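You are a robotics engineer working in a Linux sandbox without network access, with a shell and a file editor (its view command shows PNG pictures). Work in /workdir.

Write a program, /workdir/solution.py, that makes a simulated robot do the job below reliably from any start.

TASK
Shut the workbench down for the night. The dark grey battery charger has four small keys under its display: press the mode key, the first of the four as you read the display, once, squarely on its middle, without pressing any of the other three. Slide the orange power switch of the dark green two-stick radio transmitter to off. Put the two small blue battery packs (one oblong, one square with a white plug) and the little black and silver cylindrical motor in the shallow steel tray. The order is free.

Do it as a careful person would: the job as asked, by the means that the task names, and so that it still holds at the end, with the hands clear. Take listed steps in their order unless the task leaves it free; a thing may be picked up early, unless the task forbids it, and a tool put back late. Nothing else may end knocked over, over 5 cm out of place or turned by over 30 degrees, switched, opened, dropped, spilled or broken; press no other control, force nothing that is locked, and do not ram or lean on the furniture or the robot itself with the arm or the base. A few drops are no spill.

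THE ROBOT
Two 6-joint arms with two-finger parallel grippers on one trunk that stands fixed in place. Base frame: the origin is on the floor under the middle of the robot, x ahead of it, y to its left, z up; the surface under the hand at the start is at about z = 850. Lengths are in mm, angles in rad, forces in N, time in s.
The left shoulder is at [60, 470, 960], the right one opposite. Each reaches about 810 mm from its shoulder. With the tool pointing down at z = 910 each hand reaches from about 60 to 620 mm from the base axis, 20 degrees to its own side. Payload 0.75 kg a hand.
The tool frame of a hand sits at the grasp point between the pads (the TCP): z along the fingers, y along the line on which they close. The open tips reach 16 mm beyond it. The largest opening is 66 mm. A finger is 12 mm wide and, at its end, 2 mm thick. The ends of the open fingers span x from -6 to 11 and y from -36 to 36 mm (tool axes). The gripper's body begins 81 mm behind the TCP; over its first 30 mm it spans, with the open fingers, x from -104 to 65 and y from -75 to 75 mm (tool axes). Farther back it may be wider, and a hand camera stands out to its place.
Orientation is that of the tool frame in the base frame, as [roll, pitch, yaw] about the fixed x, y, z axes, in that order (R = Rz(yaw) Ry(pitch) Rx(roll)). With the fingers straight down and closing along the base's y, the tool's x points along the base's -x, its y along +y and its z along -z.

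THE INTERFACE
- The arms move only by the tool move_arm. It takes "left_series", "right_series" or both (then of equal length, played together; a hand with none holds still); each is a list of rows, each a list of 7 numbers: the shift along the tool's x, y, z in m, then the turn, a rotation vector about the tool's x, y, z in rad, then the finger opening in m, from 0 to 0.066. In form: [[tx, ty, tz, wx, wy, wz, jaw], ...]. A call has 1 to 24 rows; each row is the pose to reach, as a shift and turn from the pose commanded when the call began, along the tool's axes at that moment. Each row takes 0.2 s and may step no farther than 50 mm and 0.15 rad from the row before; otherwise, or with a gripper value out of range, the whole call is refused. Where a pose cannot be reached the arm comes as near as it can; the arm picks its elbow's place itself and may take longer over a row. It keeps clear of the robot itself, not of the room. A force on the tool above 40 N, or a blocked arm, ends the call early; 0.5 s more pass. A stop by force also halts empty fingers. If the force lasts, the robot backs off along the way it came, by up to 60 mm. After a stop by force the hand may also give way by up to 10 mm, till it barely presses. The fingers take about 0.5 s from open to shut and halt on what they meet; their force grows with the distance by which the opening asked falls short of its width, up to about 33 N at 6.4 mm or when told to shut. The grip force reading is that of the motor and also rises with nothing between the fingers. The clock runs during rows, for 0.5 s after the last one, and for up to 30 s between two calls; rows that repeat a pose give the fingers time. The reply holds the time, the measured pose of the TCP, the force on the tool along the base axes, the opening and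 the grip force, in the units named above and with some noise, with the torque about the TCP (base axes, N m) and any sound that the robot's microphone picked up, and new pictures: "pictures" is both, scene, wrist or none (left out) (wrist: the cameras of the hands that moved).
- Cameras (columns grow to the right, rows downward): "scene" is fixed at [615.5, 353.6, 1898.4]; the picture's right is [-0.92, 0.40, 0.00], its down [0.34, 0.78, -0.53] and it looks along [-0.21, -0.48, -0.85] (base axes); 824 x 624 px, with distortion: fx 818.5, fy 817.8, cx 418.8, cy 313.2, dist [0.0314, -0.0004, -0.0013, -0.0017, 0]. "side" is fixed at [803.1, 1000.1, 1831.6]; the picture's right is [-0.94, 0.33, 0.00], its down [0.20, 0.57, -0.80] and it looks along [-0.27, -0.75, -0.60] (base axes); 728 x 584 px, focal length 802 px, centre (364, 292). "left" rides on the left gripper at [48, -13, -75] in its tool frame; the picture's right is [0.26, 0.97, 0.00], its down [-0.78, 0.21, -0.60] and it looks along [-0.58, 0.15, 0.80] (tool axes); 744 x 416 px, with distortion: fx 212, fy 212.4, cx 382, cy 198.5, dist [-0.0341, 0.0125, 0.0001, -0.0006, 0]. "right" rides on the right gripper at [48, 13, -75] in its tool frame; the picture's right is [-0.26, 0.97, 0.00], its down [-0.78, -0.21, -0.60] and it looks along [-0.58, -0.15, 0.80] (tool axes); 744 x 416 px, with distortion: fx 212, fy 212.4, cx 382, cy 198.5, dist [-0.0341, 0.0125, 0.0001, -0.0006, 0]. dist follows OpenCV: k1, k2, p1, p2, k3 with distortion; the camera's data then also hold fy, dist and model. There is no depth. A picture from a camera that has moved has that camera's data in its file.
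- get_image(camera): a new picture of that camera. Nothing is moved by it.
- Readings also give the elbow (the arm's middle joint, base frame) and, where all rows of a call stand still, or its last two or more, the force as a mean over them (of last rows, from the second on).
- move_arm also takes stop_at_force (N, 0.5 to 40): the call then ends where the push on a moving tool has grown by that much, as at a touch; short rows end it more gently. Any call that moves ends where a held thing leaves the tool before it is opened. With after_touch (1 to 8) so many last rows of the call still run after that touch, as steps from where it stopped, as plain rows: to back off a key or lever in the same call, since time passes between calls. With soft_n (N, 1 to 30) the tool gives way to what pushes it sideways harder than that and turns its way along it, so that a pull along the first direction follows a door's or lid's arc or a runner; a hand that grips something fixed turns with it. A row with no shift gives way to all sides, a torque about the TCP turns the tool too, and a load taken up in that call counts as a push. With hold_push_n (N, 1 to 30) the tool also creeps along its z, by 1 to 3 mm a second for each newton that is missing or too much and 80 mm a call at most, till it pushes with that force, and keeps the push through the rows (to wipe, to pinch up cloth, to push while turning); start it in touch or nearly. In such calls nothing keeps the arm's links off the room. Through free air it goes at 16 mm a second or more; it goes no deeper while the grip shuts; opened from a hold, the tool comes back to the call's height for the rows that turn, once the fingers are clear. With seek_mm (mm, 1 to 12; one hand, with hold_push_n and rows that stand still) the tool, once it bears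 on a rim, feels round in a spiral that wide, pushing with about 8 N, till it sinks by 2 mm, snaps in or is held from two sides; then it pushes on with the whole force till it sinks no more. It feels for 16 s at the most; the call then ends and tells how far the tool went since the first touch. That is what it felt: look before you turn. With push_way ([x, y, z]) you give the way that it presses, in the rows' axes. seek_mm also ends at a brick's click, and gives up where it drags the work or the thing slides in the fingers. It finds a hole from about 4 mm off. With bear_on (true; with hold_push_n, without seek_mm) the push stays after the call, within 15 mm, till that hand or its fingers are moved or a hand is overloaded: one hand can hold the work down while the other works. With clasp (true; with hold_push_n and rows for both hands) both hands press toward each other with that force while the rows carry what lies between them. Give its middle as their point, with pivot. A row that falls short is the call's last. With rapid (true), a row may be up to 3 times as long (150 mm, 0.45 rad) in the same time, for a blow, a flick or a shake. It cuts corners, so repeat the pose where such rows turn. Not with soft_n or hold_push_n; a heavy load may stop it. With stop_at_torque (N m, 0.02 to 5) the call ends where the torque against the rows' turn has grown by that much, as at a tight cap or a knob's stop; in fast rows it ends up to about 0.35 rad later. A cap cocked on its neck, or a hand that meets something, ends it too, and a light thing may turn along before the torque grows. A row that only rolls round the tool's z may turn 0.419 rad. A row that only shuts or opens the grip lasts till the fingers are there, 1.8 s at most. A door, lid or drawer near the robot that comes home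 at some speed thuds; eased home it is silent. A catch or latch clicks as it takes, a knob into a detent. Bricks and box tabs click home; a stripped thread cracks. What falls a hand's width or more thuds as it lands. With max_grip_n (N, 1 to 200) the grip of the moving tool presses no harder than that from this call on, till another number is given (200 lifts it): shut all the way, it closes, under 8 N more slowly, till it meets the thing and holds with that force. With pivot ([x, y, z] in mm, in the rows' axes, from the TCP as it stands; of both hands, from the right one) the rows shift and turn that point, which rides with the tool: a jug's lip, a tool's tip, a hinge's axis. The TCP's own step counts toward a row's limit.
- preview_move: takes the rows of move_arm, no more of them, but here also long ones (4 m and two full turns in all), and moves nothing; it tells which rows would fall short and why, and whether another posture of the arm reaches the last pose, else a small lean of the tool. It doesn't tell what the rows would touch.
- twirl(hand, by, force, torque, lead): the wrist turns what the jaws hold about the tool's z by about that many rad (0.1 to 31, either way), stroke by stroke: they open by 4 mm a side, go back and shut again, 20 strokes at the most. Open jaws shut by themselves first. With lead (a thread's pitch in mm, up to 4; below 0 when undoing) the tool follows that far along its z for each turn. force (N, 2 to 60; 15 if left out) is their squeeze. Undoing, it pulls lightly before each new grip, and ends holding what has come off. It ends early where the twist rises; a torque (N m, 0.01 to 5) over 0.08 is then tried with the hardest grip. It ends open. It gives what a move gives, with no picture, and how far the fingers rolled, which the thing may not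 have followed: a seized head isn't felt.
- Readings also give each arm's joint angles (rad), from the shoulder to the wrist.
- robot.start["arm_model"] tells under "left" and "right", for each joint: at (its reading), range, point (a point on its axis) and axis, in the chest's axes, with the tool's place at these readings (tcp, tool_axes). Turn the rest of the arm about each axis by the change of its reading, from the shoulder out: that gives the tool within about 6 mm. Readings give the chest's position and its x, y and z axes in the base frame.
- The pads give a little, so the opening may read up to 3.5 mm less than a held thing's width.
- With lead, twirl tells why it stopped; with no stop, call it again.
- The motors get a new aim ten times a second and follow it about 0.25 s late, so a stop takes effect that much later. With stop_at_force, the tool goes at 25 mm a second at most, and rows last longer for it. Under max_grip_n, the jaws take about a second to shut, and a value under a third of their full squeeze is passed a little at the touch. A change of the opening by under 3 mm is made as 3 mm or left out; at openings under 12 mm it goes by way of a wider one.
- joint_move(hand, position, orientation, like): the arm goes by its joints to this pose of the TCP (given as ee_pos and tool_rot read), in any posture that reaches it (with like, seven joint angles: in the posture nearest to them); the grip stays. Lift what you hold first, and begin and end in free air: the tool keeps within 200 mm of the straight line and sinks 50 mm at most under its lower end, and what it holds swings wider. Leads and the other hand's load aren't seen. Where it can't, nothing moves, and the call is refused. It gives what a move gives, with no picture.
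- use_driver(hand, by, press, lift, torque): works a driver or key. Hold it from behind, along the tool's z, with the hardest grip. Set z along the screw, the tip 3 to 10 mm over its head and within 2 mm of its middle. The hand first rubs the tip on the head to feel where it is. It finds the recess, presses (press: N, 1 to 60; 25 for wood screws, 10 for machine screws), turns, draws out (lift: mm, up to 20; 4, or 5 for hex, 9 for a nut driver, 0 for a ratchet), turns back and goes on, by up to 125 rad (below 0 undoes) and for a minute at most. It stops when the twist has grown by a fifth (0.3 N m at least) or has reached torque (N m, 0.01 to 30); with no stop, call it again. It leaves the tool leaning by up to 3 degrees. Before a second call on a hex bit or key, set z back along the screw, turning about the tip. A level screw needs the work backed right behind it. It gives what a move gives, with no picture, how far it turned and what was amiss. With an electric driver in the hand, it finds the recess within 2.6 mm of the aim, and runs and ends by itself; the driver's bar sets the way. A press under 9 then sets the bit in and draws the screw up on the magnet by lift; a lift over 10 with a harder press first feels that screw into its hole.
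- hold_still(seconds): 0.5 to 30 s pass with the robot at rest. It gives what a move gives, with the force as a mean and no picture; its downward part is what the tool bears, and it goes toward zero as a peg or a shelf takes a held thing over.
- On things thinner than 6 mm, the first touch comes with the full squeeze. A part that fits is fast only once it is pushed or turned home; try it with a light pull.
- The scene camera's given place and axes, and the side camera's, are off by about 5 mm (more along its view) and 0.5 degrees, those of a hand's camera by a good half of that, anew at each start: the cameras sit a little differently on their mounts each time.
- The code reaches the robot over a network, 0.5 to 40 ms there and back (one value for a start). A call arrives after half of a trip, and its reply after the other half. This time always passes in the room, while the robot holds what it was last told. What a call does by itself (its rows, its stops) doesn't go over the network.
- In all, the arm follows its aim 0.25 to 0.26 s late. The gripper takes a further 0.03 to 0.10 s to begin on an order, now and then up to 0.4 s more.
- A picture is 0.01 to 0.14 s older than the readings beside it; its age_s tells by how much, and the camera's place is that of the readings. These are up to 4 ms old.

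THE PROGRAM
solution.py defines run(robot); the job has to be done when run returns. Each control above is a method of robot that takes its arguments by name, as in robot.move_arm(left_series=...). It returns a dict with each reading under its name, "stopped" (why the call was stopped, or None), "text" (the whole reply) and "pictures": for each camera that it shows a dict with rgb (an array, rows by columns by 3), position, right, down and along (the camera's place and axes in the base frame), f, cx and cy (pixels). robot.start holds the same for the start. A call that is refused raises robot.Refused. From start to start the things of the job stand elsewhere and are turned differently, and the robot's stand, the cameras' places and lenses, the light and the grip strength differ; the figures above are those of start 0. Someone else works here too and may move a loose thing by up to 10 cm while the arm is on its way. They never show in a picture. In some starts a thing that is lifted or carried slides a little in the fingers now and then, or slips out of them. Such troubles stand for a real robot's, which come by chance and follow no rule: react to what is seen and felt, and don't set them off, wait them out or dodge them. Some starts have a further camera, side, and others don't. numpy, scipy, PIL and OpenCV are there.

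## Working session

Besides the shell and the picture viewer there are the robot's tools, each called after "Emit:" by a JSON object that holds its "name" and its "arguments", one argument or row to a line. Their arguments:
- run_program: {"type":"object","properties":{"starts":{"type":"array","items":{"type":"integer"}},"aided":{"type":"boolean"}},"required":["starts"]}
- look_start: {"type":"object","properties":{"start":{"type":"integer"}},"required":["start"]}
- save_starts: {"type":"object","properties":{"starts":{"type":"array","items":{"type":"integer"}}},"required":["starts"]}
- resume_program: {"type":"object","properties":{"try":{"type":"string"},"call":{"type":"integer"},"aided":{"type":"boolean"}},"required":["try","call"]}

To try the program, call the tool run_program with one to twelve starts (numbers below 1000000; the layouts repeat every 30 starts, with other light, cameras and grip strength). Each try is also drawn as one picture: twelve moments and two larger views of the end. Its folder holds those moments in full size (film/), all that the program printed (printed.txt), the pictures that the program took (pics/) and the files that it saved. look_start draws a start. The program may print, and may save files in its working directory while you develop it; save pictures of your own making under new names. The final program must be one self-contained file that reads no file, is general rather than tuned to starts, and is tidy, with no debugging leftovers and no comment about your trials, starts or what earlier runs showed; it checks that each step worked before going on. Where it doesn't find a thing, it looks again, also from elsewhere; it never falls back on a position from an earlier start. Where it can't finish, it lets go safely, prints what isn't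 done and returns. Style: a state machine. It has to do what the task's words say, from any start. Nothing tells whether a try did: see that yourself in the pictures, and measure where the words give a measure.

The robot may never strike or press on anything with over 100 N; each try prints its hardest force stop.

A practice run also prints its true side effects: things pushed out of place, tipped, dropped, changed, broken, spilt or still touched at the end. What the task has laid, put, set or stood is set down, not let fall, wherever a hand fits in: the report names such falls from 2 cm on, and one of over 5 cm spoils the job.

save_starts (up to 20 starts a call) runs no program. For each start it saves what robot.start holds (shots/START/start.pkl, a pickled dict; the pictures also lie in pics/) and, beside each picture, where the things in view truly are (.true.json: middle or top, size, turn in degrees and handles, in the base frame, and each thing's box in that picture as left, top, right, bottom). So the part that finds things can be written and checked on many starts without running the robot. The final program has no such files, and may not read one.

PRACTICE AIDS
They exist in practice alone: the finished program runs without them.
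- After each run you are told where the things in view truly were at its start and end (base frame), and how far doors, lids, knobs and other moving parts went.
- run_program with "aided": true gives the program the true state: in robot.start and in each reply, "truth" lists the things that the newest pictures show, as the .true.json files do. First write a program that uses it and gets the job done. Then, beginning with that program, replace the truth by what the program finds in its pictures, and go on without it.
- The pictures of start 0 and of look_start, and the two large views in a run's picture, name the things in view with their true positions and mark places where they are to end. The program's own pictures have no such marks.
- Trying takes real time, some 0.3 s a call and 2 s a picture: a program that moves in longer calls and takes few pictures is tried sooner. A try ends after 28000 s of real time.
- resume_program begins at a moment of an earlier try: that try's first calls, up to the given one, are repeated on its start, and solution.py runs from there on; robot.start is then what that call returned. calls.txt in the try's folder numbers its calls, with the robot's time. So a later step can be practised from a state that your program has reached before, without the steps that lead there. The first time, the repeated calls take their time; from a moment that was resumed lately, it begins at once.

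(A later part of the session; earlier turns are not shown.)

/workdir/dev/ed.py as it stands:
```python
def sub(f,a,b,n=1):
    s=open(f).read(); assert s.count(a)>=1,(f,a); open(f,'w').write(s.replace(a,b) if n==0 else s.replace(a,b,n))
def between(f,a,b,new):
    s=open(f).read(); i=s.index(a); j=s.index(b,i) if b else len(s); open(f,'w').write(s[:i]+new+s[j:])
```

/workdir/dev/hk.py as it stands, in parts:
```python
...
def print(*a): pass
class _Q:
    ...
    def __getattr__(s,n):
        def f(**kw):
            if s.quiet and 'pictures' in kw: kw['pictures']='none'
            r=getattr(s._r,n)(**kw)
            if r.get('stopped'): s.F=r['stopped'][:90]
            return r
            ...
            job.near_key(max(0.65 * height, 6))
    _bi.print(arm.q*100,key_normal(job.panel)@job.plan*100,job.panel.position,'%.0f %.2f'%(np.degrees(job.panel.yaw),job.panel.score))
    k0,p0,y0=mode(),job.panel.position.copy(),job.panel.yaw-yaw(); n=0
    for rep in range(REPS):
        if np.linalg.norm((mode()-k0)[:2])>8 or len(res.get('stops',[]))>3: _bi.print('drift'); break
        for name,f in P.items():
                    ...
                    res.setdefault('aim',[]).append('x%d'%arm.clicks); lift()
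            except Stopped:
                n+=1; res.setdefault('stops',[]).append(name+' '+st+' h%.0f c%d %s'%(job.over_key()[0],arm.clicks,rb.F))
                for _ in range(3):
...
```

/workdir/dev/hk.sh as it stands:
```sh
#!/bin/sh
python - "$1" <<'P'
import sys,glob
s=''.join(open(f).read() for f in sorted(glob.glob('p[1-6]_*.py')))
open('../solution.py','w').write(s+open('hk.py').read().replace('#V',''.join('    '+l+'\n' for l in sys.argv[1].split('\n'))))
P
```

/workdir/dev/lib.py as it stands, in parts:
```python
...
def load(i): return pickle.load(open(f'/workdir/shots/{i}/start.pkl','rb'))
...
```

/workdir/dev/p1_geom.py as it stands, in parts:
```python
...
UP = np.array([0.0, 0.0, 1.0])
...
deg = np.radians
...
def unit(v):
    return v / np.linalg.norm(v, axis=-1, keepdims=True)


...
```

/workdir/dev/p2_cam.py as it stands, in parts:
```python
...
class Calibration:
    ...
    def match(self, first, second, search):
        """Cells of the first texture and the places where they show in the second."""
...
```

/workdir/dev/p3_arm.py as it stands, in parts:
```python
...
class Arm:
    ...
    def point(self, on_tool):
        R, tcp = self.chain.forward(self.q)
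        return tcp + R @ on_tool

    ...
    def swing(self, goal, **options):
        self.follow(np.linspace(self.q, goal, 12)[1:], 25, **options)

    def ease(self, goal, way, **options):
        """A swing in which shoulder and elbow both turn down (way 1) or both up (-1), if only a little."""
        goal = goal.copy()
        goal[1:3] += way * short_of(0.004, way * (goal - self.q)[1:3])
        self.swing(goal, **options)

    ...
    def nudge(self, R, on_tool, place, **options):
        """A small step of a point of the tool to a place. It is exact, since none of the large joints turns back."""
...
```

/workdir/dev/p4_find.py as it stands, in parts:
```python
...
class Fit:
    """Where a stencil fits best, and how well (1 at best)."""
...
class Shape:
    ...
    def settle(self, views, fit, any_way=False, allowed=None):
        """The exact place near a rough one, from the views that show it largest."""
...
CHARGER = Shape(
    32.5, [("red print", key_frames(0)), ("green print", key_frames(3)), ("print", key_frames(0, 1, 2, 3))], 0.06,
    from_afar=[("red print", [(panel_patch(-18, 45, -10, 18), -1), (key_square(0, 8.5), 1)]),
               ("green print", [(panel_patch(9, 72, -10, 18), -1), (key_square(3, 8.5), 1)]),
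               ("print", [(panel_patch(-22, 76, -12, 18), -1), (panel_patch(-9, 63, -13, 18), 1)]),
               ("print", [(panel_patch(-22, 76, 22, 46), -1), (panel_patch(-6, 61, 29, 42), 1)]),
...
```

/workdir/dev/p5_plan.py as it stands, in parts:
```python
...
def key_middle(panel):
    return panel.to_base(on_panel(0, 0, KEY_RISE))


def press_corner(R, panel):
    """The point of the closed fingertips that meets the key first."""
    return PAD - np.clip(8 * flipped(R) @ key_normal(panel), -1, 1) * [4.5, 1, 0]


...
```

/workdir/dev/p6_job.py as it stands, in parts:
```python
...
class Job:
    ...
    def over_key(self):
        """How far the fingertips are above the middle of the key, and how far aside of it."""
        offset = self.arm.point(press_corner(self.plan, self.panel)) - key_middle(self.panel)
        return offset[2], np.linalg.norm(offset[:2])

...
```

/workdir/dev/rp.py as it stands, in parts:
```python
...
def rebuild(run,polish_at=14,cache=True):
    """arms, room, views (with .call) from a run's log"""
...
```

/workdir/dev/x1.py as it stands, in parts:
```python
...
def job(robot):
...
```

```bash
cd /workdir/dev; python - <<'E'
from ed import *
sub('hk.py',">8 or len(res.get('stops',[]))>3",">14 or len(res.get('stops',[]))>5")
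sub('hk.py',"ODD[:8]","ODD[:0]")
E
./hk.sh 'REPS=18; SHOW=0
job.plan=arm.chain.forward(np.array([.518,-.269,.406,-.921,.757,-.589]))[0]; arm.posture=arm.chain.inverse
P={"P":lambda:even(14,5.5),"F15x2":lambda:even(26,15),"F20x1":lambda:even(16,20),"F20x2":lambda:even(36,20),"slow":lambda:even(14,2.5)}'
```

```text
(no output)
```

Emit:
{"name": "run_program", "arguments": {
  "starts": [52],
  "aided": true
}}

```text
start 52: the program crashed; ended at 283 s after 147 calls; force stops 0; side effects: none; picture: runs/063_start52/film.png
truly, at the start (base frame, mm): charger mode key middle [759.0, -212.0, 883.0], slid to -0.0 (shut 0.0, open 1.0); radio power switch middle [406.0, 100.0, 892.0], slid to 10.0 (shut 0.0, open 10.0); flat battery pack middle [248.0, -242.0, 856.0], turned 14.0 degrees; steel parts tray top [420.0, -130.0, 852.0], turned -90.0 degrees; small battery pack middle [299.0, -116.0, 855.0], turned 99.0 degrees; brushless motor middle [323.0, -216.0, 858.0], turned 120.0 degrees; charger minus key middle [761.0, -230.0, 883.0], slid to -0.0 (shut 0.0, open 1.0); charger plus key middle [764.0, -248.0, 883.0], slid to -0.0 (shut 0.0, open 1.0); charger start key middle [766.0, -265.0, 883.0], slid to -0.0 (shut 0.0, open 1.0); steering stick middle [434.0, 54.0, 913.0], turned to 0.0 degrees (shut 0.0, open 25.0); throttle stick middle [434.0, 146.0, 913.0], turned to -0.0 degrees (shut 0.0, open 25.0); radio transmitter middle [434.0, 100.0, 869.0], turned -90.0 degrees; steel parts tray middle [420.0, -130.0, 860.0], turned -90.0 degrees; front right wheel middle [581.0, -280.0, 966.0], turned to -0.0 degrees (shut 0.0, open 360.0); front left wheel middle [581.0, -382.0, 938.0], turned to -0.0 degrees (shut 0.0, open 360.0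); cream pack balance plug middle [656.0, -276.0, 988.0], turned -35.0 degrees
truly, at the end (base frame, mm): charger mode key middle [773.0, -206.0, 883.0], slid to -0.0 (shut 0.0, open 1.0); radio power switch middle [406.0, 100.0, 892.0], slid to 10.0 (shut 0.0, open 10.0); flat battery pack middle [248.0, -242.0, 856.0], turned 14.0 degrees; steel parts tray top [420.0, -130.0, 852.0], turned -90.0 degrees; small battery pack middle [299.0, -116.0, 855.0], turned 99.0 degrees; brushless motor middle [323.0, -216.0, 858.0], turned 120.0 degrees; charger minus key middle [774.0, -224.0, 883.0], slid to -0.0 (shut 0.0, open 1.0); charger plus key middle [776.0, -242.0, 883.0], slid to -0.0 (shut 0.0, open 1.0); charger start key middle [777.0, -260.0, 883.0], slid to -0.0 (shut 0.0, open 1.0); rear right wheel middle [736.0, -280.0, 966.0], turned to -0.0 degrees (shut 0.0, open 360.0); battery charger middle [819.0, -229.0, 881.0], turned 15.0 degrees; cream pack plug middle [690.0, -258.0, 1009.0], turned 96.0 degrees; crawler battery socket middle [682.0, -293.0, 948.0], turned 90.0 degrees; pack wire middle [829.0, -131.0, 884.0]; battery strap middle [675.0, -268.0, 1003.0], turned to 180.0 degrees (shut 0.0, open 180.0); pack wire middle [834.0, -129.0, 880.0]
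truly, parts that move: charger mode key slides from 0 (shut) to 1 (open) mm: -0 at the start, -0 to 1.2 on the way, -0 at the end; radio power switch slides from 0 (shut) to 10 (open) mm: 10 at the start, 10 to 10 on the way, 10 at the end; charger minus key slides from 0 (shut) to 1 (open) mm: -0 at the start, -0 to -0 on the way, -0 at the end; charger plus key slides from 0 (shut) to 1 (open) mm: -0 at the start, -0 to -0 on the way, -0 at the end; charger start key slides from 0 (shut) to 1 (open) mm: -0 at the start, -0 to -0 on the way, -0 at the end; steering stick turns from 0 (shut) to 25 (open) degrees: 0 at the start, 0 to 0 on the way, 0 at the end; throttle stick turns from 0 (shut) to 25 (open) degrees: -0 at the start, -0 to -0 on the way, -0 at the end; front right wheel turns from 0 (shut) to 360 (open) degrees: -0 at the start, -0 to -0 on the way, -0 at the end
[ 52.1 -28.4  43.5 -92.3  74.7 -58.4] [ 23.9 -53.1 -81.3] [ 754.6 -204.5  880.8] 9 0.40
  r = _umath_linalg.det(a, signature=signature)
Traceback (most recent call last):
  File "solution.py", line 1672, in run
    job.panel.position=p0+(mode()-k0)*[1,1,0]; job.panel.yaw=y0+yaw(); arm.clicks=0; again()
                                                                                     ~~~~~^^
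  File "solution.py", line 1659, in again
    arm.swing(q+[0.012,-21/940,-21/2000,0,0,0]); arm.ease(q+[0.003,-11/940,-11/2000,0,0,0],1)
    ~~~~~~~~~^^^^^^^^^^^^^^^^^^^^^^^^^^^^^^^^^^
  File "solution.py", line 635, in swing
    self.follow(np.linspace(self.q, goal, 12)[1:], 25, **options)
    ~~~~~~~~~~~^^^^^^^^^^^^^^^^^^^^^^^^^^^^^^^^^^^^^^^^^^^^^^^^^^
  File "solution.py", line 603, in follow
    commands, way = self.commands(path, pace)
                    ~~~~~~~~~~~~~^^^^^^^^^^^^
  File "solution.py", line 590, in commands
    length = np.r_[0, np.cumsum(self.strides(path, pace) + 1e-9)]
                                ~~~~~~~~~~~~^^^^^^^^^^^^
  File "solution.py", line 565, in strides
    turned = Rotation.from_matrix(flipped(R[:-1]) @ R[1:]).magnitude()
             ~~~~~~~~~~~~~~~~~~~~^^^^^^^^^^^^^^^^^^^^^^^^^
  File "scipy/spatial/transform/_rotation.pyx", line 1159, in scipy.spatial.transform._rotation.Rotation.from_matrix
numpy.linalg.LinAlgError: SVD did not converge
```

```bash
cd /workdir/dev; python - <<'E'
from ed import *
sub('hk.py',">14 or len(res.get('stops',[]))>5",">7 or len(res.get('stops',[]))>5")
sub('hk.py',"""            except Stopped:
                n+=1;""","""            except (ValueError,np.linalg.LinAlgError): _bi.print('nan'); k0=k0+99; break
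            except Stopped:
                n+=1;""")
E
./hk.sh 'REPS=22; SHOW=0
job.plan=arm.chain.forward(np.array([.518,-.269,.406,-.921,.757,-.589]))[0]; arm.posture=arm.chain.inverse
P={"P":lambda:even(14,5.5),"F20x1":lambda:even(14,20),"slow":lambda:even(13,2.5)}'
```

```text
(no output)
```

Emit:
{"name": "run_program", "arguments": {
  "starts": [52],
  "aided": true
}}

```text
start 52: the program ran to its end; ended at 559 s after 370 calls; force stops 2, the hardest at 40 N; side effects: none; picture: runs/064_start52/film.png
truly, at the start (base frame, mm): charger mode key middle [759.0, -212.0, 883.0], slid to -0.0 (shut 0.0, open 1.0); radio power switch middle [406.0, 100.0, 892.0], slid to 10.0 (shut 0.0, open 10.0); flat battery pack middle [248.0, -242.0, 856.0], turned 14.0 degrees; steel parts tray top [420.0, -130.0, 852.0], turned -90.0 degrees; small battery pack middle [299.0, -116.0, 855.0], turned 99.0 degrees; brushless motor middle [323.0, -216.0, 858.0], turned 120.0 degrees; charger minus key middle [761.0, -230.0, 883.0], slid to -0.0 (shut 0.0, open 1.0); charger plus key middle [764.0, -248.0, 883.0], slid to -0.0 (shut 0.0, open 1.0); charger start key middle [766.0, -265.0, 883.0], slid to -0.0 (shut 0.0, open 1.0); steering stick middle [434.0, 54.0, 913.0], turned to 0.0 degrees (shut 0.0, open 25.0); throttle stick middle [434.0, 146.0, 913.0], turned to -0.0 degrees (shut 0.0, open 25.0); radio transmitter middle [434.0, 100.0, 869.0], turned -90.0 degrees; steel parts tray middle [420.0, -130.0, 860.0], turned -90.0 degrees; front right wheel middle [581.0, -280.0, 966.0], turned to -0.0 degrees (shut 0.0, open 360.0); front left wheel middle [581.0, -382.0, 938.0], turned to -0.0 degrees (shut 0.0, open 360.0); cream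 pack balance plug middle [656.0, -276.0, 988.0], turned -35.0 degrees
truly, at the end (base frame, mm): charger mode key middle [762.0, -211.0, 883.0], slid to -0.0 (shut 0.0, open 1.0); radio power switch middle [406.0, 100.0, 892.0], slid to 10.0 (shut 0.0, open 10.0); flat battery pack middle [248.0, -242.0, 856.0], turned 14.0 degrees; steel parts tray top [420.0, -130.0, 852.0], turned -90.0 degrees; small battery pack middle [299.0, -116.0, 855.0], turned 99.0 degrees; brushless motor middle [323.0, -216.0, 858.0], turned 120.0 degrees; charger minus key middle [764.0, -228.0, 883.0], slid to -0.0 (shut 0.0, open 1.0); charger plus key middle [767.0, -246.0, 883.0], slid to -0.0 (shut 0.0, open 1.0); charger start key middle [769.0, -264.0, 883.0], slid to -0.0 (shut 0.0, open 1.0); battery charger middle [809.0, -231.0, 881.0], turned 137.0 degrees; rear right wheel middle [736.0, -280.0, 966.0], turned to -0.0 degrees (shut 0.0, open 360.0); pack wire middle [829.0, -131.0, 884.0]; crawler battery socket middle [682.0, -293.0, 948.0], turned 90.0 degrees; cream pack plug middle [690.0, -258.0, 1009.0], turned 96.0 degrees; pack wire middle [834.0, -129.0, 880.0]; battery strap middle [675.0, -268.0, 1003.0], turned to 180.0 degrees (shut 0.0, open 180.0)
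truly, parts that move: charger mode key slides from 0 (shut) to 1 (open) mm: -0 at the start, -0 to 1.2 on the way, -0 at the end; radio power switch slides from 0 (shut) to 10 (open) mm: 10 at the start, 10 to 10 on the way, 10 at the end; charger minus key slides from 0 (shut) to 1 (open) mm: -0 at the start, -0 to -0 on the way, -0 at the end; charger plus key slides from 0 (shut) to 1 (open) mm: -0 at the start, -0 to -0 on the way, -0 at the end; charger start key slides from 0 (shut) to 1 (open) mm: -0 at the start, -0 to -0 on the way, -0 at the end; steering stick turns from 0 (shut) to 25 (open) degrees: 0 at the start, 0 to 0 on the way, 0 at the end; throttle stick turns from 0 (shut) to 25 (open) degrees: -0 at the start, -0 to -0 on the way, -0 at the end; front right wheel turns from 0 (shut) to 360 (open) degrees: -0 at the start, -0 to -0 on the way, -0 at the end
[ 51.8 -25.5  37.4 -89.2  77.6 -63.5] [ 23.4 -53.1 -81.5] [ 758.2 -205.   883.1] 8 0.40
F20x1 {'2': 8, '1': 8} [ 5.2  0.4 -0.7 -1.1  1.2  0.6  0.1] [1.6 0.8 0.5 0.3 0.  0.5 0.2]
L l {0: 53} [28.9 -0.5 -0.1 12.3] [3.1 0.5 0.2 6.2]
P {'1': 16, '2': 2} [ 4.8  0.4 -0.4 -1.1  1.2  0.4  0.1] [2.  0.6 1.  0.3 0.  0.5 0.2]
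aim {'x0': 8, 'x1': 2, 'x2': 1}
slow {'1': 18, '2': 1} [ 5.   0.5 -0.6 -1.1  1.2  0.5  0.1] [2.  0.7 0.7 0.2 0.  0.5 0.2]
stops {'F20x1 press h1 c2 stopped in row 1 (right hand): the force on the tool passed its limit at 40 N (the reading': 1, 'F20x1 press h-0 c2 stopped in row 1 (right hand): the force on the tool passed its limit at 40 N (the reading': 1}
 {}
```

```bash
cd /workdir/runs; tail -45 042_start27/solution.py | cut -c1-200 | grep -v "^$" | tail -32; grep -n "V=\|P=\|'fast'\|\"fast\"" 044_start22/solution.py 043_start27/solution.py 045_start24/solution.py | cut -c1-260
```

```text
    def leave():
        for _ in range(3):
            try: return raw()
            except Stopped: res.setdefault('leave stops',[]).append(name)
    def aim():
        for stage in KEY_CREEP: arm.nudge(R,corner,press_place(R,panel,*stage)+R@corner)
        for _ in range(7):
            height,miss=job.over_key()
            if arm.clicks or height<4 or miss<0.6: break
            arm.nudge(R,corner,key_middle(panel)+max(height-1,6)*UP)
    first=True
    for rep in range(REPS):
        if np.abs(keys()-k0)[0]>16: break
        for name,f in V.items():
            panel.position=p0+(keys()-k0)*[1,1,0]
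            if not first:
                try: aim()
                except Stopped: pass
            first=False
            h,miss=job.over_key(); kk=keys()
            if miss<1.5 and not arm.clicks:
                try: n=f(h+rng.uniform(-2,2)*(rep>0))
                except Stopped: n=-1
                off.setdefault(name,[]).append((arm.point(corner)-key_middle(panel))@turn(2,panel.yaw)@turn(1,-PANEL_SLOPE))
                c=arm.clicks; arm.clicks=0; leave()
                off[name][-1][1]=(keys()-kk)[0]
                res.setdefault(name,[]).append('%d%s%s'%(c,'/' if arm.clicks else '','' if n==1 else '(%d)'%n))
            else:
                c=arm.clicks; leave(); res.setdefault(name,[]).append('x%d'%c)
            arm.clicks=0
    from collections import Counter
    for k,v in res.items(): print(k,dict(Counter(v)),*([np.round(f(off[k],axis=0),1) for f in (np.mean,np.std)] if k in off else []))
044_start22/solution.py:1556:    START,SENT,EV=DATA[min(DATA,key=lambda t:abs(t-robot.start['t']))]
044_start22/solution.py:1564:    S=np.eye(6)[1]; s=-np.sign(n_@R[:,1]); GAP=12
044_start22/solution.py:1582:    V={'fast':lambda t:fing(t,6,99),'6':lambda t:fing(t,6,6,4),'3':lambda t:fing(t,6,3.1,4)}; REL=99
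043_start27/solution.py:1556:    START,SENT,EV=DATA[min(DATA,key=lambda t:abs(t-robot.start['t']))]
043_start27/solution.py:1585:    V={'p5.5':lambda h:push(h,5.5,14),'p5.5o22':lambda h:push(h,5.5,22),'p4o18':lambda h:push(h,4,18)}
043_start27/solution.py:1586:    LV={'sw':lambda:up(),'rap':lambda:up(r=1),'w15':lambda:up(w=15)}; LEAVES=list(LV)
045_start24/solution.py:1556:    START,SENT,EV=DATA[min(DATA,key=lambda t:abs(t-robot.start['t']))]
045_start24/solution.py:1594:    V={'a':lambda h:near(rng.uniform(1,3),(12,6)),'b':lambda h:near(rng.uniform(1,3),(4,12,4)),'c':lambda h:near(rng.uniform(1,3),(7,7,5))}
045_start24/solution.py:1595:    LV={'sw':lambda:up(),'sw65':lambda:up(0.065)}; LEAVES=list(LV)
```

```bash
cd /workdir/runs; grep -n -A12 "def push" 042_start27/solution.py | cut -c1-200; grep -n "V={" 042_start27/solution.py; sed -n 1564,1582p 044_start22/solution.py | cut -c1-200; for d in 02[1-9]_* 03[0-9]_*; do echo "== $d: $(grep -h 'V={\|VAR' $d/solution.py | head -2 | cut -c1-200)"; grep -h "{'" $d/printed.txt | cut -c1-120 | head -6; done
```

```text
1573:    def push(h,per,over,ang=0):
1574-        tr(h+over,per,ang); n=1
1575-        for st in (8,8,8):
1576-            if not arm.clicks: tr(st,per,ang); n+=1
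1577-        return n
1578-    def hold(N,rows,ang=0):
1579-        R0,tcp=arm.chain.forward(arm.sent); n=0
1580-        while not arm.clicks and n<3:
1581-            arm.send(np.tile(arm.sent,(rows,1)),hold_push_n=N,push_way=(way(ang)@R0).tolist()); n+=1
1582-        ANCH[0]=1; return n
1583-    ANCH=[0]
1584-    REPS=25
1585-    V={'p5.5':lambda h:push(h,5.5,14),'p3':lambda h:push(h,3,14),'h3':lambda h:hold(3,6)}
1585:    V={'p5.5':lambda h:push(h,5.5,14),'p3':lambda h:push(h,3,14),'h3':lambda h:hold(3,6)}
    S=np.eye(6)[1]; s=-np.sign(n_@R[:,1]); GAP=12
    def key(): return max(t['now'] for t in arm.reply['truth'] if 'mode key' in t['name'])
    def keys(): return np.mean([t['centre'] for t in arm.reply['truth'] if t['name'].endswith(' key')],axis=0)
    k0,p0=keys(),panel.position.copy()
    def d(): return s*arm.chain.forward(arm.q)[0][:,1]
    def line():
        to=key_middle(panel)-arm.point(corner); return to@d(),np.linalg.norm(np.cross(to,d()))
    def jaws(to,per,wait=2):
        o=np.linspace(arm.jaw,to,max(1,round(abs(to-arm.jaw)/per))+1)[1:]; o=np.r_[o,[to]*wait]; arm.jaw=to
        arm.take(robot.move_arm(right_series=[[0,0,0,0,0,0,x/1000] for x in o],pictures='none'))
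    def tip(): return arm.point(corner+[0,s*arm.opening/2,0])
    def fing(t,over,per,pre=0):
        if pre: jaws(2*(t-pre),99)
        jaws(2*(t+over),per); n=1
        for _ in range(3):
            if not arm.clicks: jaws(arm.jaw+6,per); n+=1
        return n
    REPS=20
    V={'fast':lambda t:fing(t,6,99),'6':lambda t:fing(t,6,6,4),'3':lambda t:fing(t,6,3.1,4)}; REL=99
== 021_start16:     V={'cur':cur,'fast25':lambda h:cur(h,40,22),'slow':lambda h:cur(h,1.2),'step2':lambda h:steps(h,2),'two':two,'mid6':lambda h:cur(h,6,18)}
    V={'cur':cur,'fast25':lambda h:cur(h,40,22),'slow':lambda h:cur(h,1.2),'step2':lambda h:steps(h,2),'two':two,'mid6':
== 022_start16:     V={'cur':cur,'slow':lambda h:cur(h,1.2),'step2':lambda h:steps(h,2),'two':two,'mid6':lambda h:cur(h,6,18)}
== 023_start16: 
== 024_start16: 
== 025_start16: 
== 026_start16:     V={'%d,%d'%(p,o):(lambda h,p=p,o=o:cur(h,p,o)) for p,o in ((5,24),(8,18),(8,28),(12,20),(12,30))}
== 027_start16:     V={'cur':cur,'sf':lambda h:cur(h,45,16,stop_at_force=40),'pre':pre,'e20':lambda h:cur(h,2.6,7,20),'e40':lambda h:cur(h,2.6,5,40),'e40f':lambda h:cur(h,5,10,40)}
== 028_start17:     V={'cur':cur,'sf':lambda h:cur(h,45,16,stop_at_force=40),'pre':pre,'e20':lambda h:cur(h,2.6,7,20),'e40':lambda h:cur(h,2.6,5,40),'e40f':lambda h:cur(h,5,10,40)}
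== 029_start16:     V={'s1.3':lambda h:steps(1.3),'s1.3L':lambda h:steps(1.3,18),'s1.8L':lambda h:steps(1.8,18),'cur':cur}
== 030_start16: 
== 031_start16: 
== 032_start16: 
== 033_start16:     V={'%s %s %s'%a:lambda h,a=a:push(h,*a) for a in ((2.6,9,'z'),(1.3,9,'z'),(6,14,'z'),(2.6,9,'w'),(6,14,'w'))}
== 034_start16: 
== 035_start16:     V={'%s %s %s'%a:lambda h,a=a:push(h,*a) for a in ((6,14,0),(6,14,-15),(6,12,14),(10,16,0),(16,16,0))}
    V|={'tap %s %s %s'%a:lambda h,a=a:tap(h,*a) for a in ((6,12,0),(20,13,0))}
== 036_start16:     V={'%s %s %s'%a:lambda h,a=a:push(h,*a) for a in ((6,14,0),(6,14,-15),(10,16,-8),(16,16,-8))}
6 14 0 {'1/3': 8, '1/2': 8, '1/5': 1, '1/1': 3, '1/4': 1, 'x0': 1, '1': 4, '2': 1, '2/2': 1} [ 1.3  0.  -1.5] [0.8 0.  0
6 14 -15 {'2/3': 2, '1/3': 8, '1/2': 12, '1/1': 5, 'x1': 1} [-1.9  0.1 -1.4] [0.7 0.1 0.1]
10 16 -8 {'1/3': 11, '1/4': 3, '1/2': 9, '1/1': 2, 'x1': 1, 'x2': 1, '2/2': 1} [-0.7  0.1 -1.8] [0.6 0.2 0.2]
16 16 -8 {'1/1': 1, '1/4': 2, '1/3': 5, '1/2': 6, '2/1': 1, '2/2': 5, '2/3': 6, '2/3(-1)': 1, '2': 1} [-0.8  0.1 -1.9] [
tap 6 12 -8 {'2': 23, '3': 4, 'x0': 1} [-4.3  0.  10.2] [1.3 0.1 1.6]
tap 20 13 -8 {'2': 17, '3': 8, '4': 1, '3/2(-1)': 1, '2/3(-1)': 1} [-4.3  0.1  9.3] [1.6 0.2 3.4]
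== 037_start16:     V={'mix %s %s %s'%a:lambda h,a=a:mix(*a) for a in ((12,10,5),(10,20,0),(8,10,8))}
mix 12 10 5 {'1(0)': 2, '2': 6, '1': 3, '2(0)': 5, '2/18': 4, '1/18': 3, 'x0': 1} [-0.1  0.  -1.3] [0.7 0.1 0.4]
mix 10 20 0 {'2': 5, '2(0)': 2, '1(0)': 8, '2/18': 3, '1': 1, '1/18': 2, '2/0': 1, '1/0(0)': 1, '2/18(0)': 1} [-0.6  0. 
mix 8 10 8 {'2': 6, '1': 3, '1(0)': 6, '1/0': 2, '2/0': 2, '2(0)': 2, 'x0': 1, '2/18': 1, 'x1': 1} [-0.3  0.  -1.2] [0.9
ptr 12 12 0 {'1': 10, '1(0)': 5, '1/0(0)': 1, '1/18': 4, '2(0)': 2, '1/0': 1, '1/18(0)': 1} [ 0.3  0.1 -1.3] [0.8 0.1 0.
ptr 10 10 -15 {'2/0': 1, '2': 4, '1': 5, '1/0': 1, '1(0)': 7, '2(0)': 1, 'x0': 1, '4/18(-1)': 1, '1/18': 1, '1/18(0)': 1
small 1.3 -6 0 {'1': 20, '2': 2, '1/18': 2} [ 0.   0.  -0.8] [0.8 0.  0.4]
== 038_start17:     V={'%s %s %s'%a:lambda h,a=a:push(h,*a) for a in ((6,12,0),(9,13,0),(4,11,0),(6,10,9),(9,11,9))}
6 12 0 {'1': 32, '2': 1, 'x0': 2, '1(2)': 1} [ 1.8  0.  -2.1] [0.7 0.1 0.3]
9 13 0 {'1': 29, '2': 5, 'x0': 1, '1(2)': 1} [ 1.6  0.  -2.2] [0.7 0.1 0.4]
4 11 0 {'1': 32, '1(2)': 1, '2': 2, 'x0': 1} [ 1.6  0.  -2. ] [0.7 0.  0.4]
6 10 9 {'1': 26, '1/0': 2, '2': 5, '1(2)': 2, 'x0': 1} [ 2.1  0.  -2.1] [1.1 0.1 0.2]
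9 11 9 {'2': 14, '1': 17, '3': 1, '4(-1)': 1, '2/0': 2, '1/0': 1} [ 2.2  0.1 -2.2] [0.9 0.3 0.2]
== 039_start14:     V={'%s %s %s'%a:lambda h,a=a:push(h,*a) for a in ((6,12,0),(9,13,0),(4,11,0),(6,10,9),(9,11,9))}
6 12 0 {'1': 23, '1(2)': 10, '2': 1, '1/0': 1, '2(2)': 1} [ 0.3  0.  -4. ] [0.8 0.  0.4]
9 13 0 {'1': 24, '2': 5, 'x0': 1, '2(2)': 1, '1(2)': 5} [-0.1  0.  -4.1] [0.9 0.1 0.4]
4 11 0 {'1': 18, '1/0(2)': 1, '1(2)': 15, '2/0(2)': 1, '2': 1} [ 0.2  0.  -4. ] [1.  0.  0.4]
6 10 9 {'1/0': 6, '2': 5, '1': 22, '6(-1)': 1, '1(2)': 2} [ 0.6  0.  -4.1] [0.8 0.1 0.3]
9 11 9 {'1': 18, '2/0': 3, '2': 7, '1/0': 4, 'x0': 1, '1(2)': 3} [ 0.8  0.  -4.1] [0.8 0.1 0.3]
```

```bash
cd /workdir/dev; python - <<'E'
from ed import *
between('hk.py',"        arm.swing(q+[0.012","    _bi.print(arm.q*100","""        arm.swing(q+[0.012,-28/940,-28/2000,0,0,0]); arm.ease(q+[0.003,-22/940,-22/2000,0,0,0],1)
        for k in range(6):
            height, miss = job.over_key(); SEQ.append((n,*(arm.point(press_corner(job.plan,job.panel))-key_middle(job.panel)),arm.clicks,*arm.read,*arm.sent))
            if arm.clicks or height < 9 or (k and miss < 0.9): break
            arm.nudge(job.plan,press_corner(job.plan,job.panel),key_middle(job.panel)+(height-(2 if k else 4))*UP)
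""")
sub('hk.py',"ODD[:0]","ODD[:8]")
sub('hk.py',"r['stopped'][:90]","r['stopped'][:16]")
E
./hk.sh 'REPS=60; SHOW=0
job.plan=arm.chain.forward(np.array([.518,-.269,.406,-.921,.757,-.589]))[0]; arm.posture=arm.chain.inverse
P={"P":lambda:even(14,5.0)}'
```

```text
(no output)
```

Emit:
{"name": "run_program", "arguments": {
  "starts": [52],
  "aided": true
}}

```text
start 52: the program ran to its end; ended at 575 s after 372 calls; force stops 0; side effects: none; picture: runs/065_start52/film.png
truly, at the start (base frame, mm): charger mode key middle [759.0, -212.0, 883.0], slid to -0.0 (shut 0.0, open 1.0); radio power switch middle [406.0, 100.0, 892.0], slid to 10.0 (shut 0.0, open 10.0); flat battery pack middle [248.0, -242.0, 856.0], turned 14.0 degrees; steel parts tray top [420.0, -130.0, 852.0], turned -90.0 degrees; small battery pack middle [299.0, -116.0, 855.0], turned 99.0 degrees; brushless motor middle [323.0, -216.0, 858.0], turned 120.0 degrees; charger minus key middle [761.0, -230.0, 883.0], slid to -0.0 (shut 0.0, open 1.0); charger plus key middle [764.0, -248.0, 883.0], slid to -0.0 (shut 0.0, open 1.0); charger start key middle [766.0, -265.0, 883.0], slid to -0.0 (shut 0.0, open 1.0); steering stick middle [434.0, 54.0, 913.0], turned to 0.0 degrees (shut 0.0, open 25.0); throttle stick middle [434.0, 146.0, 913.0], turned to -0.0 degrees (shut 0.0, open 25.0); radio transmitter middle [434.0, 100.0, 869.0], turned -90.0 degrees; steel parts tray middle [420.0, -130.0, 860.0], turned -90.0 degrees; front right wheel middle [581.0, -280.0, 966.0], turned to -0.0 degrees (shut 0.0, open 360.0); front left wheel middle [581.0, -382.0, 938.0], turned to -0.0 degrees (shut 0.0, open 360.0); cream pack balance plug middle [656.0, -276.0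, 988.0], turned -35.0 degrees
truly, at the end (base frame, mm): charger mode key middle [759.0, -212.0, 883.0], slid to -0.0 (shut 0.0, open 1.0); radio power switch middle [406.0, 100.0, 892.0], slid to 10.0 (shut 0.0, open 10.0); flat battery pack middle [248.0, -242.0, 856.0], turned 14.0 degrees; steel parts tray top [420.0, -130.0, 852.0], turned -90.0 degrees; small battery pack middle [299.0, -116.0, 855.0], turned 99.0 degrees; brushless motor middle [323.0, -216.0, 858.0], turned 120.0 degrees; charger minus key middle [762.0, -230.0, 883.0], slid to -0.0 (shut 0.0, open 1.0); charger plus key middle [764.0, -247.0, 883.0], slid to -0.0 (shut 0.0, open 1.0); charger start key middle [767.0, -265.0, 883.0], slid to -0.0 (shut 0.0, open 1.0); battery charger middle [806.0, -232.0, 881.0], turned 145.0 degrees; rear right wheel middle [736.0, -280.0, 966.0], turned to -0.0 degrees (shut 0.0, open 360.0); crawler battery socket middle [682.0, -293.0, 948.0], turned 90.0 degrees; cream pack plug middle [690.0, -258.0, 1009.0], turned 96.0 degrees; pack wire middle [829.0, -131.0, 884.0]; battery strap middle [675.0, -268.0, 1003.0], turned to 180.0 degrees (shut 0.0, open 180.0); pack wire middle [834.0, -129.0, 880.0]
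truly, parts that move: charger mode key slides from 0 (shut) to 1 (open) mm: -0 at the start, -0 to 1.2 on the way, -0 at the end; radio power switch slides from 0 (shut) to 10 (open) mm: 10 at the start, 10 to 10 on the way, 10 at the end; charger minus key slides from 0 (shut) to 1 (open) mm: -0 at the start, -0 to -0 on the way, -0 at the end; charger plus key slides from 0 (shut) to 1 (open) mm: -0 at the start, -0 to -0 on the way, -0 at the end; charger start key slides from 0 (shut) to 1 (open) mm: -0 at the start, -0 to -0 on the way, -0 at the end; steering stick turns from 0 (shut) to 25 (open) degrees: 0 at the start, 0 to 0 on the way, 0 at the end; throttle stick turns from 0 (shut) to 25 (open) degrees: -0 at the start, -0 to -0 on the way, -0 at the end; front right wheel turns from 0 (shut) to 360 (open) degrees: -0 at the start, -0 to -0 on the way, -0 at the end
[ 51.8 -26.3  37.5 -89.1  77.3 -61.9] [ 23.4 -53.1 -81.5] [ 758.4 -206.3  883.6] 8 0.42
L l {0: 55} [29.3  0.   0.  12.9] [3.3 0.  0.  6. ]
P {'1': 52, '2': 3} [11.4  0.4 -0.9 -0.9  1.2  0.   0. ] [3.8 0.9 0.7 0.2 0.  0.  0. ]
aim {'x0': 5}
P l 2/0 h15.7 k1.2; P l 2/0 h14.8 k1.2; P l 2/0 h0.1 k1.2 {}
```

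```bash
cd /workdir/dev; python - <<'E'
import numpy as np
S=np.load('/workdir/runs/065_start52/seq.npy')
for n in np.unique(S[:,0])[:40]:
    s=S[S[:,0]==n]; print(' | '.join('%.0f: %4.1f %4.1f'%(x[3],x[1],x[2]) for x in s))
E
```

```text
7: -2.5  2.3
20:  3.2  4.7 | 13: -1.2 -1.5 | 13:  0.3  2.7 | 7: -0.5 -1.3
24:  2.0  4.0 | 14: -0.6 -1.1 | 17:  1.0  1.6 | 12: -0.3 -1.2 | 13:  0.8 -0.4 | 9: -0.6  0.3
21:  2.2  3.0 | 14: -1.1 -0.9 | 14:  0.9  1.1 | 8: -1.1 -0.1
22:  2.5  3.9 | 17: -0.4 -0.4
4: -0.3  2.6
2: -4.0  1.3
21:  2.8  2.8 | 13: -1.1 -0.7 | 14:  0.7  1.7 | 11: -0.4 -0.1
24:  1.6  4.7 | 16: -0.8  0.4
18:  0.4  4.4 | 14:  0.6 -1.1 | 11: -0.7 -0.5
20:  1.2  2.4 | 16: -0.5  0.2
20:  1.5  3.6 | 16:  0.3  0.0
20:  1.1  2.6 | 16: -0.1  1.0 | 15:  0.4 -0.7
19:  1.5  3.2 | 14: -0.4  0.6
21:  1.6  3.4 | 17: -0.4  0.7
17:  0.8  2.8 | 13: -0.2 -0.2
23:  2.1  4.9 | 16: -1.1 -1.6 | 16:  1.5  1.1 | 8: -1.4 -1.9
22:  1.8  2.7 | 14: -0.2  0.5
11: -0.6  2.1 | 6: -0.7 -0.2
20:  1.5  4.1 | 16: -0.3 -0.1
21:  1.8  3.4 | 16: -0.6 -0.1
22:  2.3  4.0 | 11: -1.5 -1.3 | 13:  0.2  0.7
17:  0.7  2.8 | 11: -0.3 -0.1
18:  0.7  3.6 | 12: -0.3  0.3
23:  2.5  3.8 | 15: -0.7 -0.1
7: -2.5  1.3
19:  1.5  3.1 | 15:  0.1  1.1 | 13:  0.0 -1.2 | 12:  0.8  0.6 | 9: -0.7  0.1
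18:  2.0  4.2 | 10: -1.0 -0.2 | 10:  0.9 -0.3 | 7: -0.2 -0.5
12:  0.1  1.8 | 9: -0.8  0.6
20:  1.5  4.3 | 10: -0.9 -0.4 | 9:  0.8  0.4 | 7: -0.7 -1.2
21:  1.8  3.1 | 16: -0.8 -0.0
14:  0.2  4.3 | 8: -0.1 -0.3
18:  1.7  4.0 | 10: -0.8 -1.9 | 12:  1.0  1.2 | 11:  0.2 -0.5
20:  2.7  3.7 | 9: -2.0 -1.5
20:  1.1  3.8 | 16: -0.1 -0.0
20:  1.7  2.9 | 15: -1.0  0.6 | 14:  1.3 -0.4 | 12:  0.2 -0.2
23:  2.3  3.7 | 17: -0.8  0.7 | 16:  0.3 -0.3
17:  1.3  3.1 | 12: -0.5 -0.7 | 11:  0.7 -0.4
15:  0.3  3.5 | 9: -1.1 -0.0
22:  1.8  3.2 | 16: -1.1 -0.3 | 14:  0.3  1.0 | 10:  0.6 -1.4 | 10:  1.0  0.6 | 0: -1.7 -1.2
```

```bash
cd /workdir/dev; cat > t8.py <<'E'
from rp import *
def sight(views,panel):
    fit = CHARGER.settle(views, panel)
    ray = unit(fit.position - views[-1].position)
    F=[match(views, CHARGER.layers, fit.position + farther * ray, 1.5, CHARGER.cell, fit.yaw + deg(np.arange(-1, 1.1, 0.5))) for farther in range(-8, 9,2)]
    return max(F,key=lambda f:f.score),' '.join('%2.0f'%(100*f.score) for f in F)
for run in sys.argv[1:]:
    arms,room,V,TT,log,ST=rebuild(run)
    for a,b in zip([e for e in ST['ev'] if e[1]=='aim_at_key'],[e for e in ST['ev'] if e[1]=='leave_key']):
        vs=[v for v in V if a[0]<v.call<=b[0]]; P=Fit(*a[3]['panel']); print(run,P)
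        for s in ([vs[0]],[vs[1]],vs): print('   ',*sight(s,P))
E
python t8.py 057_start50 057_start52 057_start59 057_start32
```

```text
057_start50 [ 762.2 -258.2  882.5] 12 0.09
    [ 762.5 -258.   882.5] 9 0.21 12 12 14 19 21 20 18 13 12
    [ 764.5 -258.8  881.6] 10 0.17  8  9 14 16 17 17 17 15  9
    [ 762.5 -258.2  882.5] 9 0.22 11 11 16 21 22 21 19 15 11
057_start52 [ 756.8 -204.8  882.5] 10 0.18
    [ 757.2 -205.2  882.5] 9 0.44 19 19 26 37 44 43 37 28 26
    [ 758.  -205.   881.4] 9 0.41 17 14 19 31 40 41 36 26 23
    [ 758.5 -205.   881.4] 9 0.44 16 15 23 34 42 44 38 26 24
057_start52 [ 759.  -205.5  882.5] 10 0.18
    [ 757.8 -204.5  882.5] 8 0.28 16 21 25 27 28 27 26 22 17
    [ 757.5 -204.8  882.5] 8 0.28 14 19 24 26 28 27 25 21 16
    [ 757.2 -204.5  882.5] 8 0.27 16 20 25 27 27 27 26 23 20
057_start59 [ 763.  -215.2  882.5] 10 0.14
    [ 764.8 -215.4  881.4] 8 0.34 14 14 21 29 34 34 31 25 16
    [ 764.3 -215.3  881.4] 8 0.36 12 12 16 27 34 36 33 25 15
    [ 764.8 -215.3  881.4] 8 0.34 12 12 20 28 33 34 31 24 14
057_start32 [ 765.  -259.2  882.5] 10 0.19
    [ 765.8 -258.5  882.5] 8 0.35 16 14 21 31 35 32 25 17 17
    [ 767.1 -258.4  881.5] 8 0.34 13 12 19 28 33 34 28 19 16
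    [ 765.5 -258.5  882.5] 8 0.35 14 13 21 31 35 33 26 16 17
```

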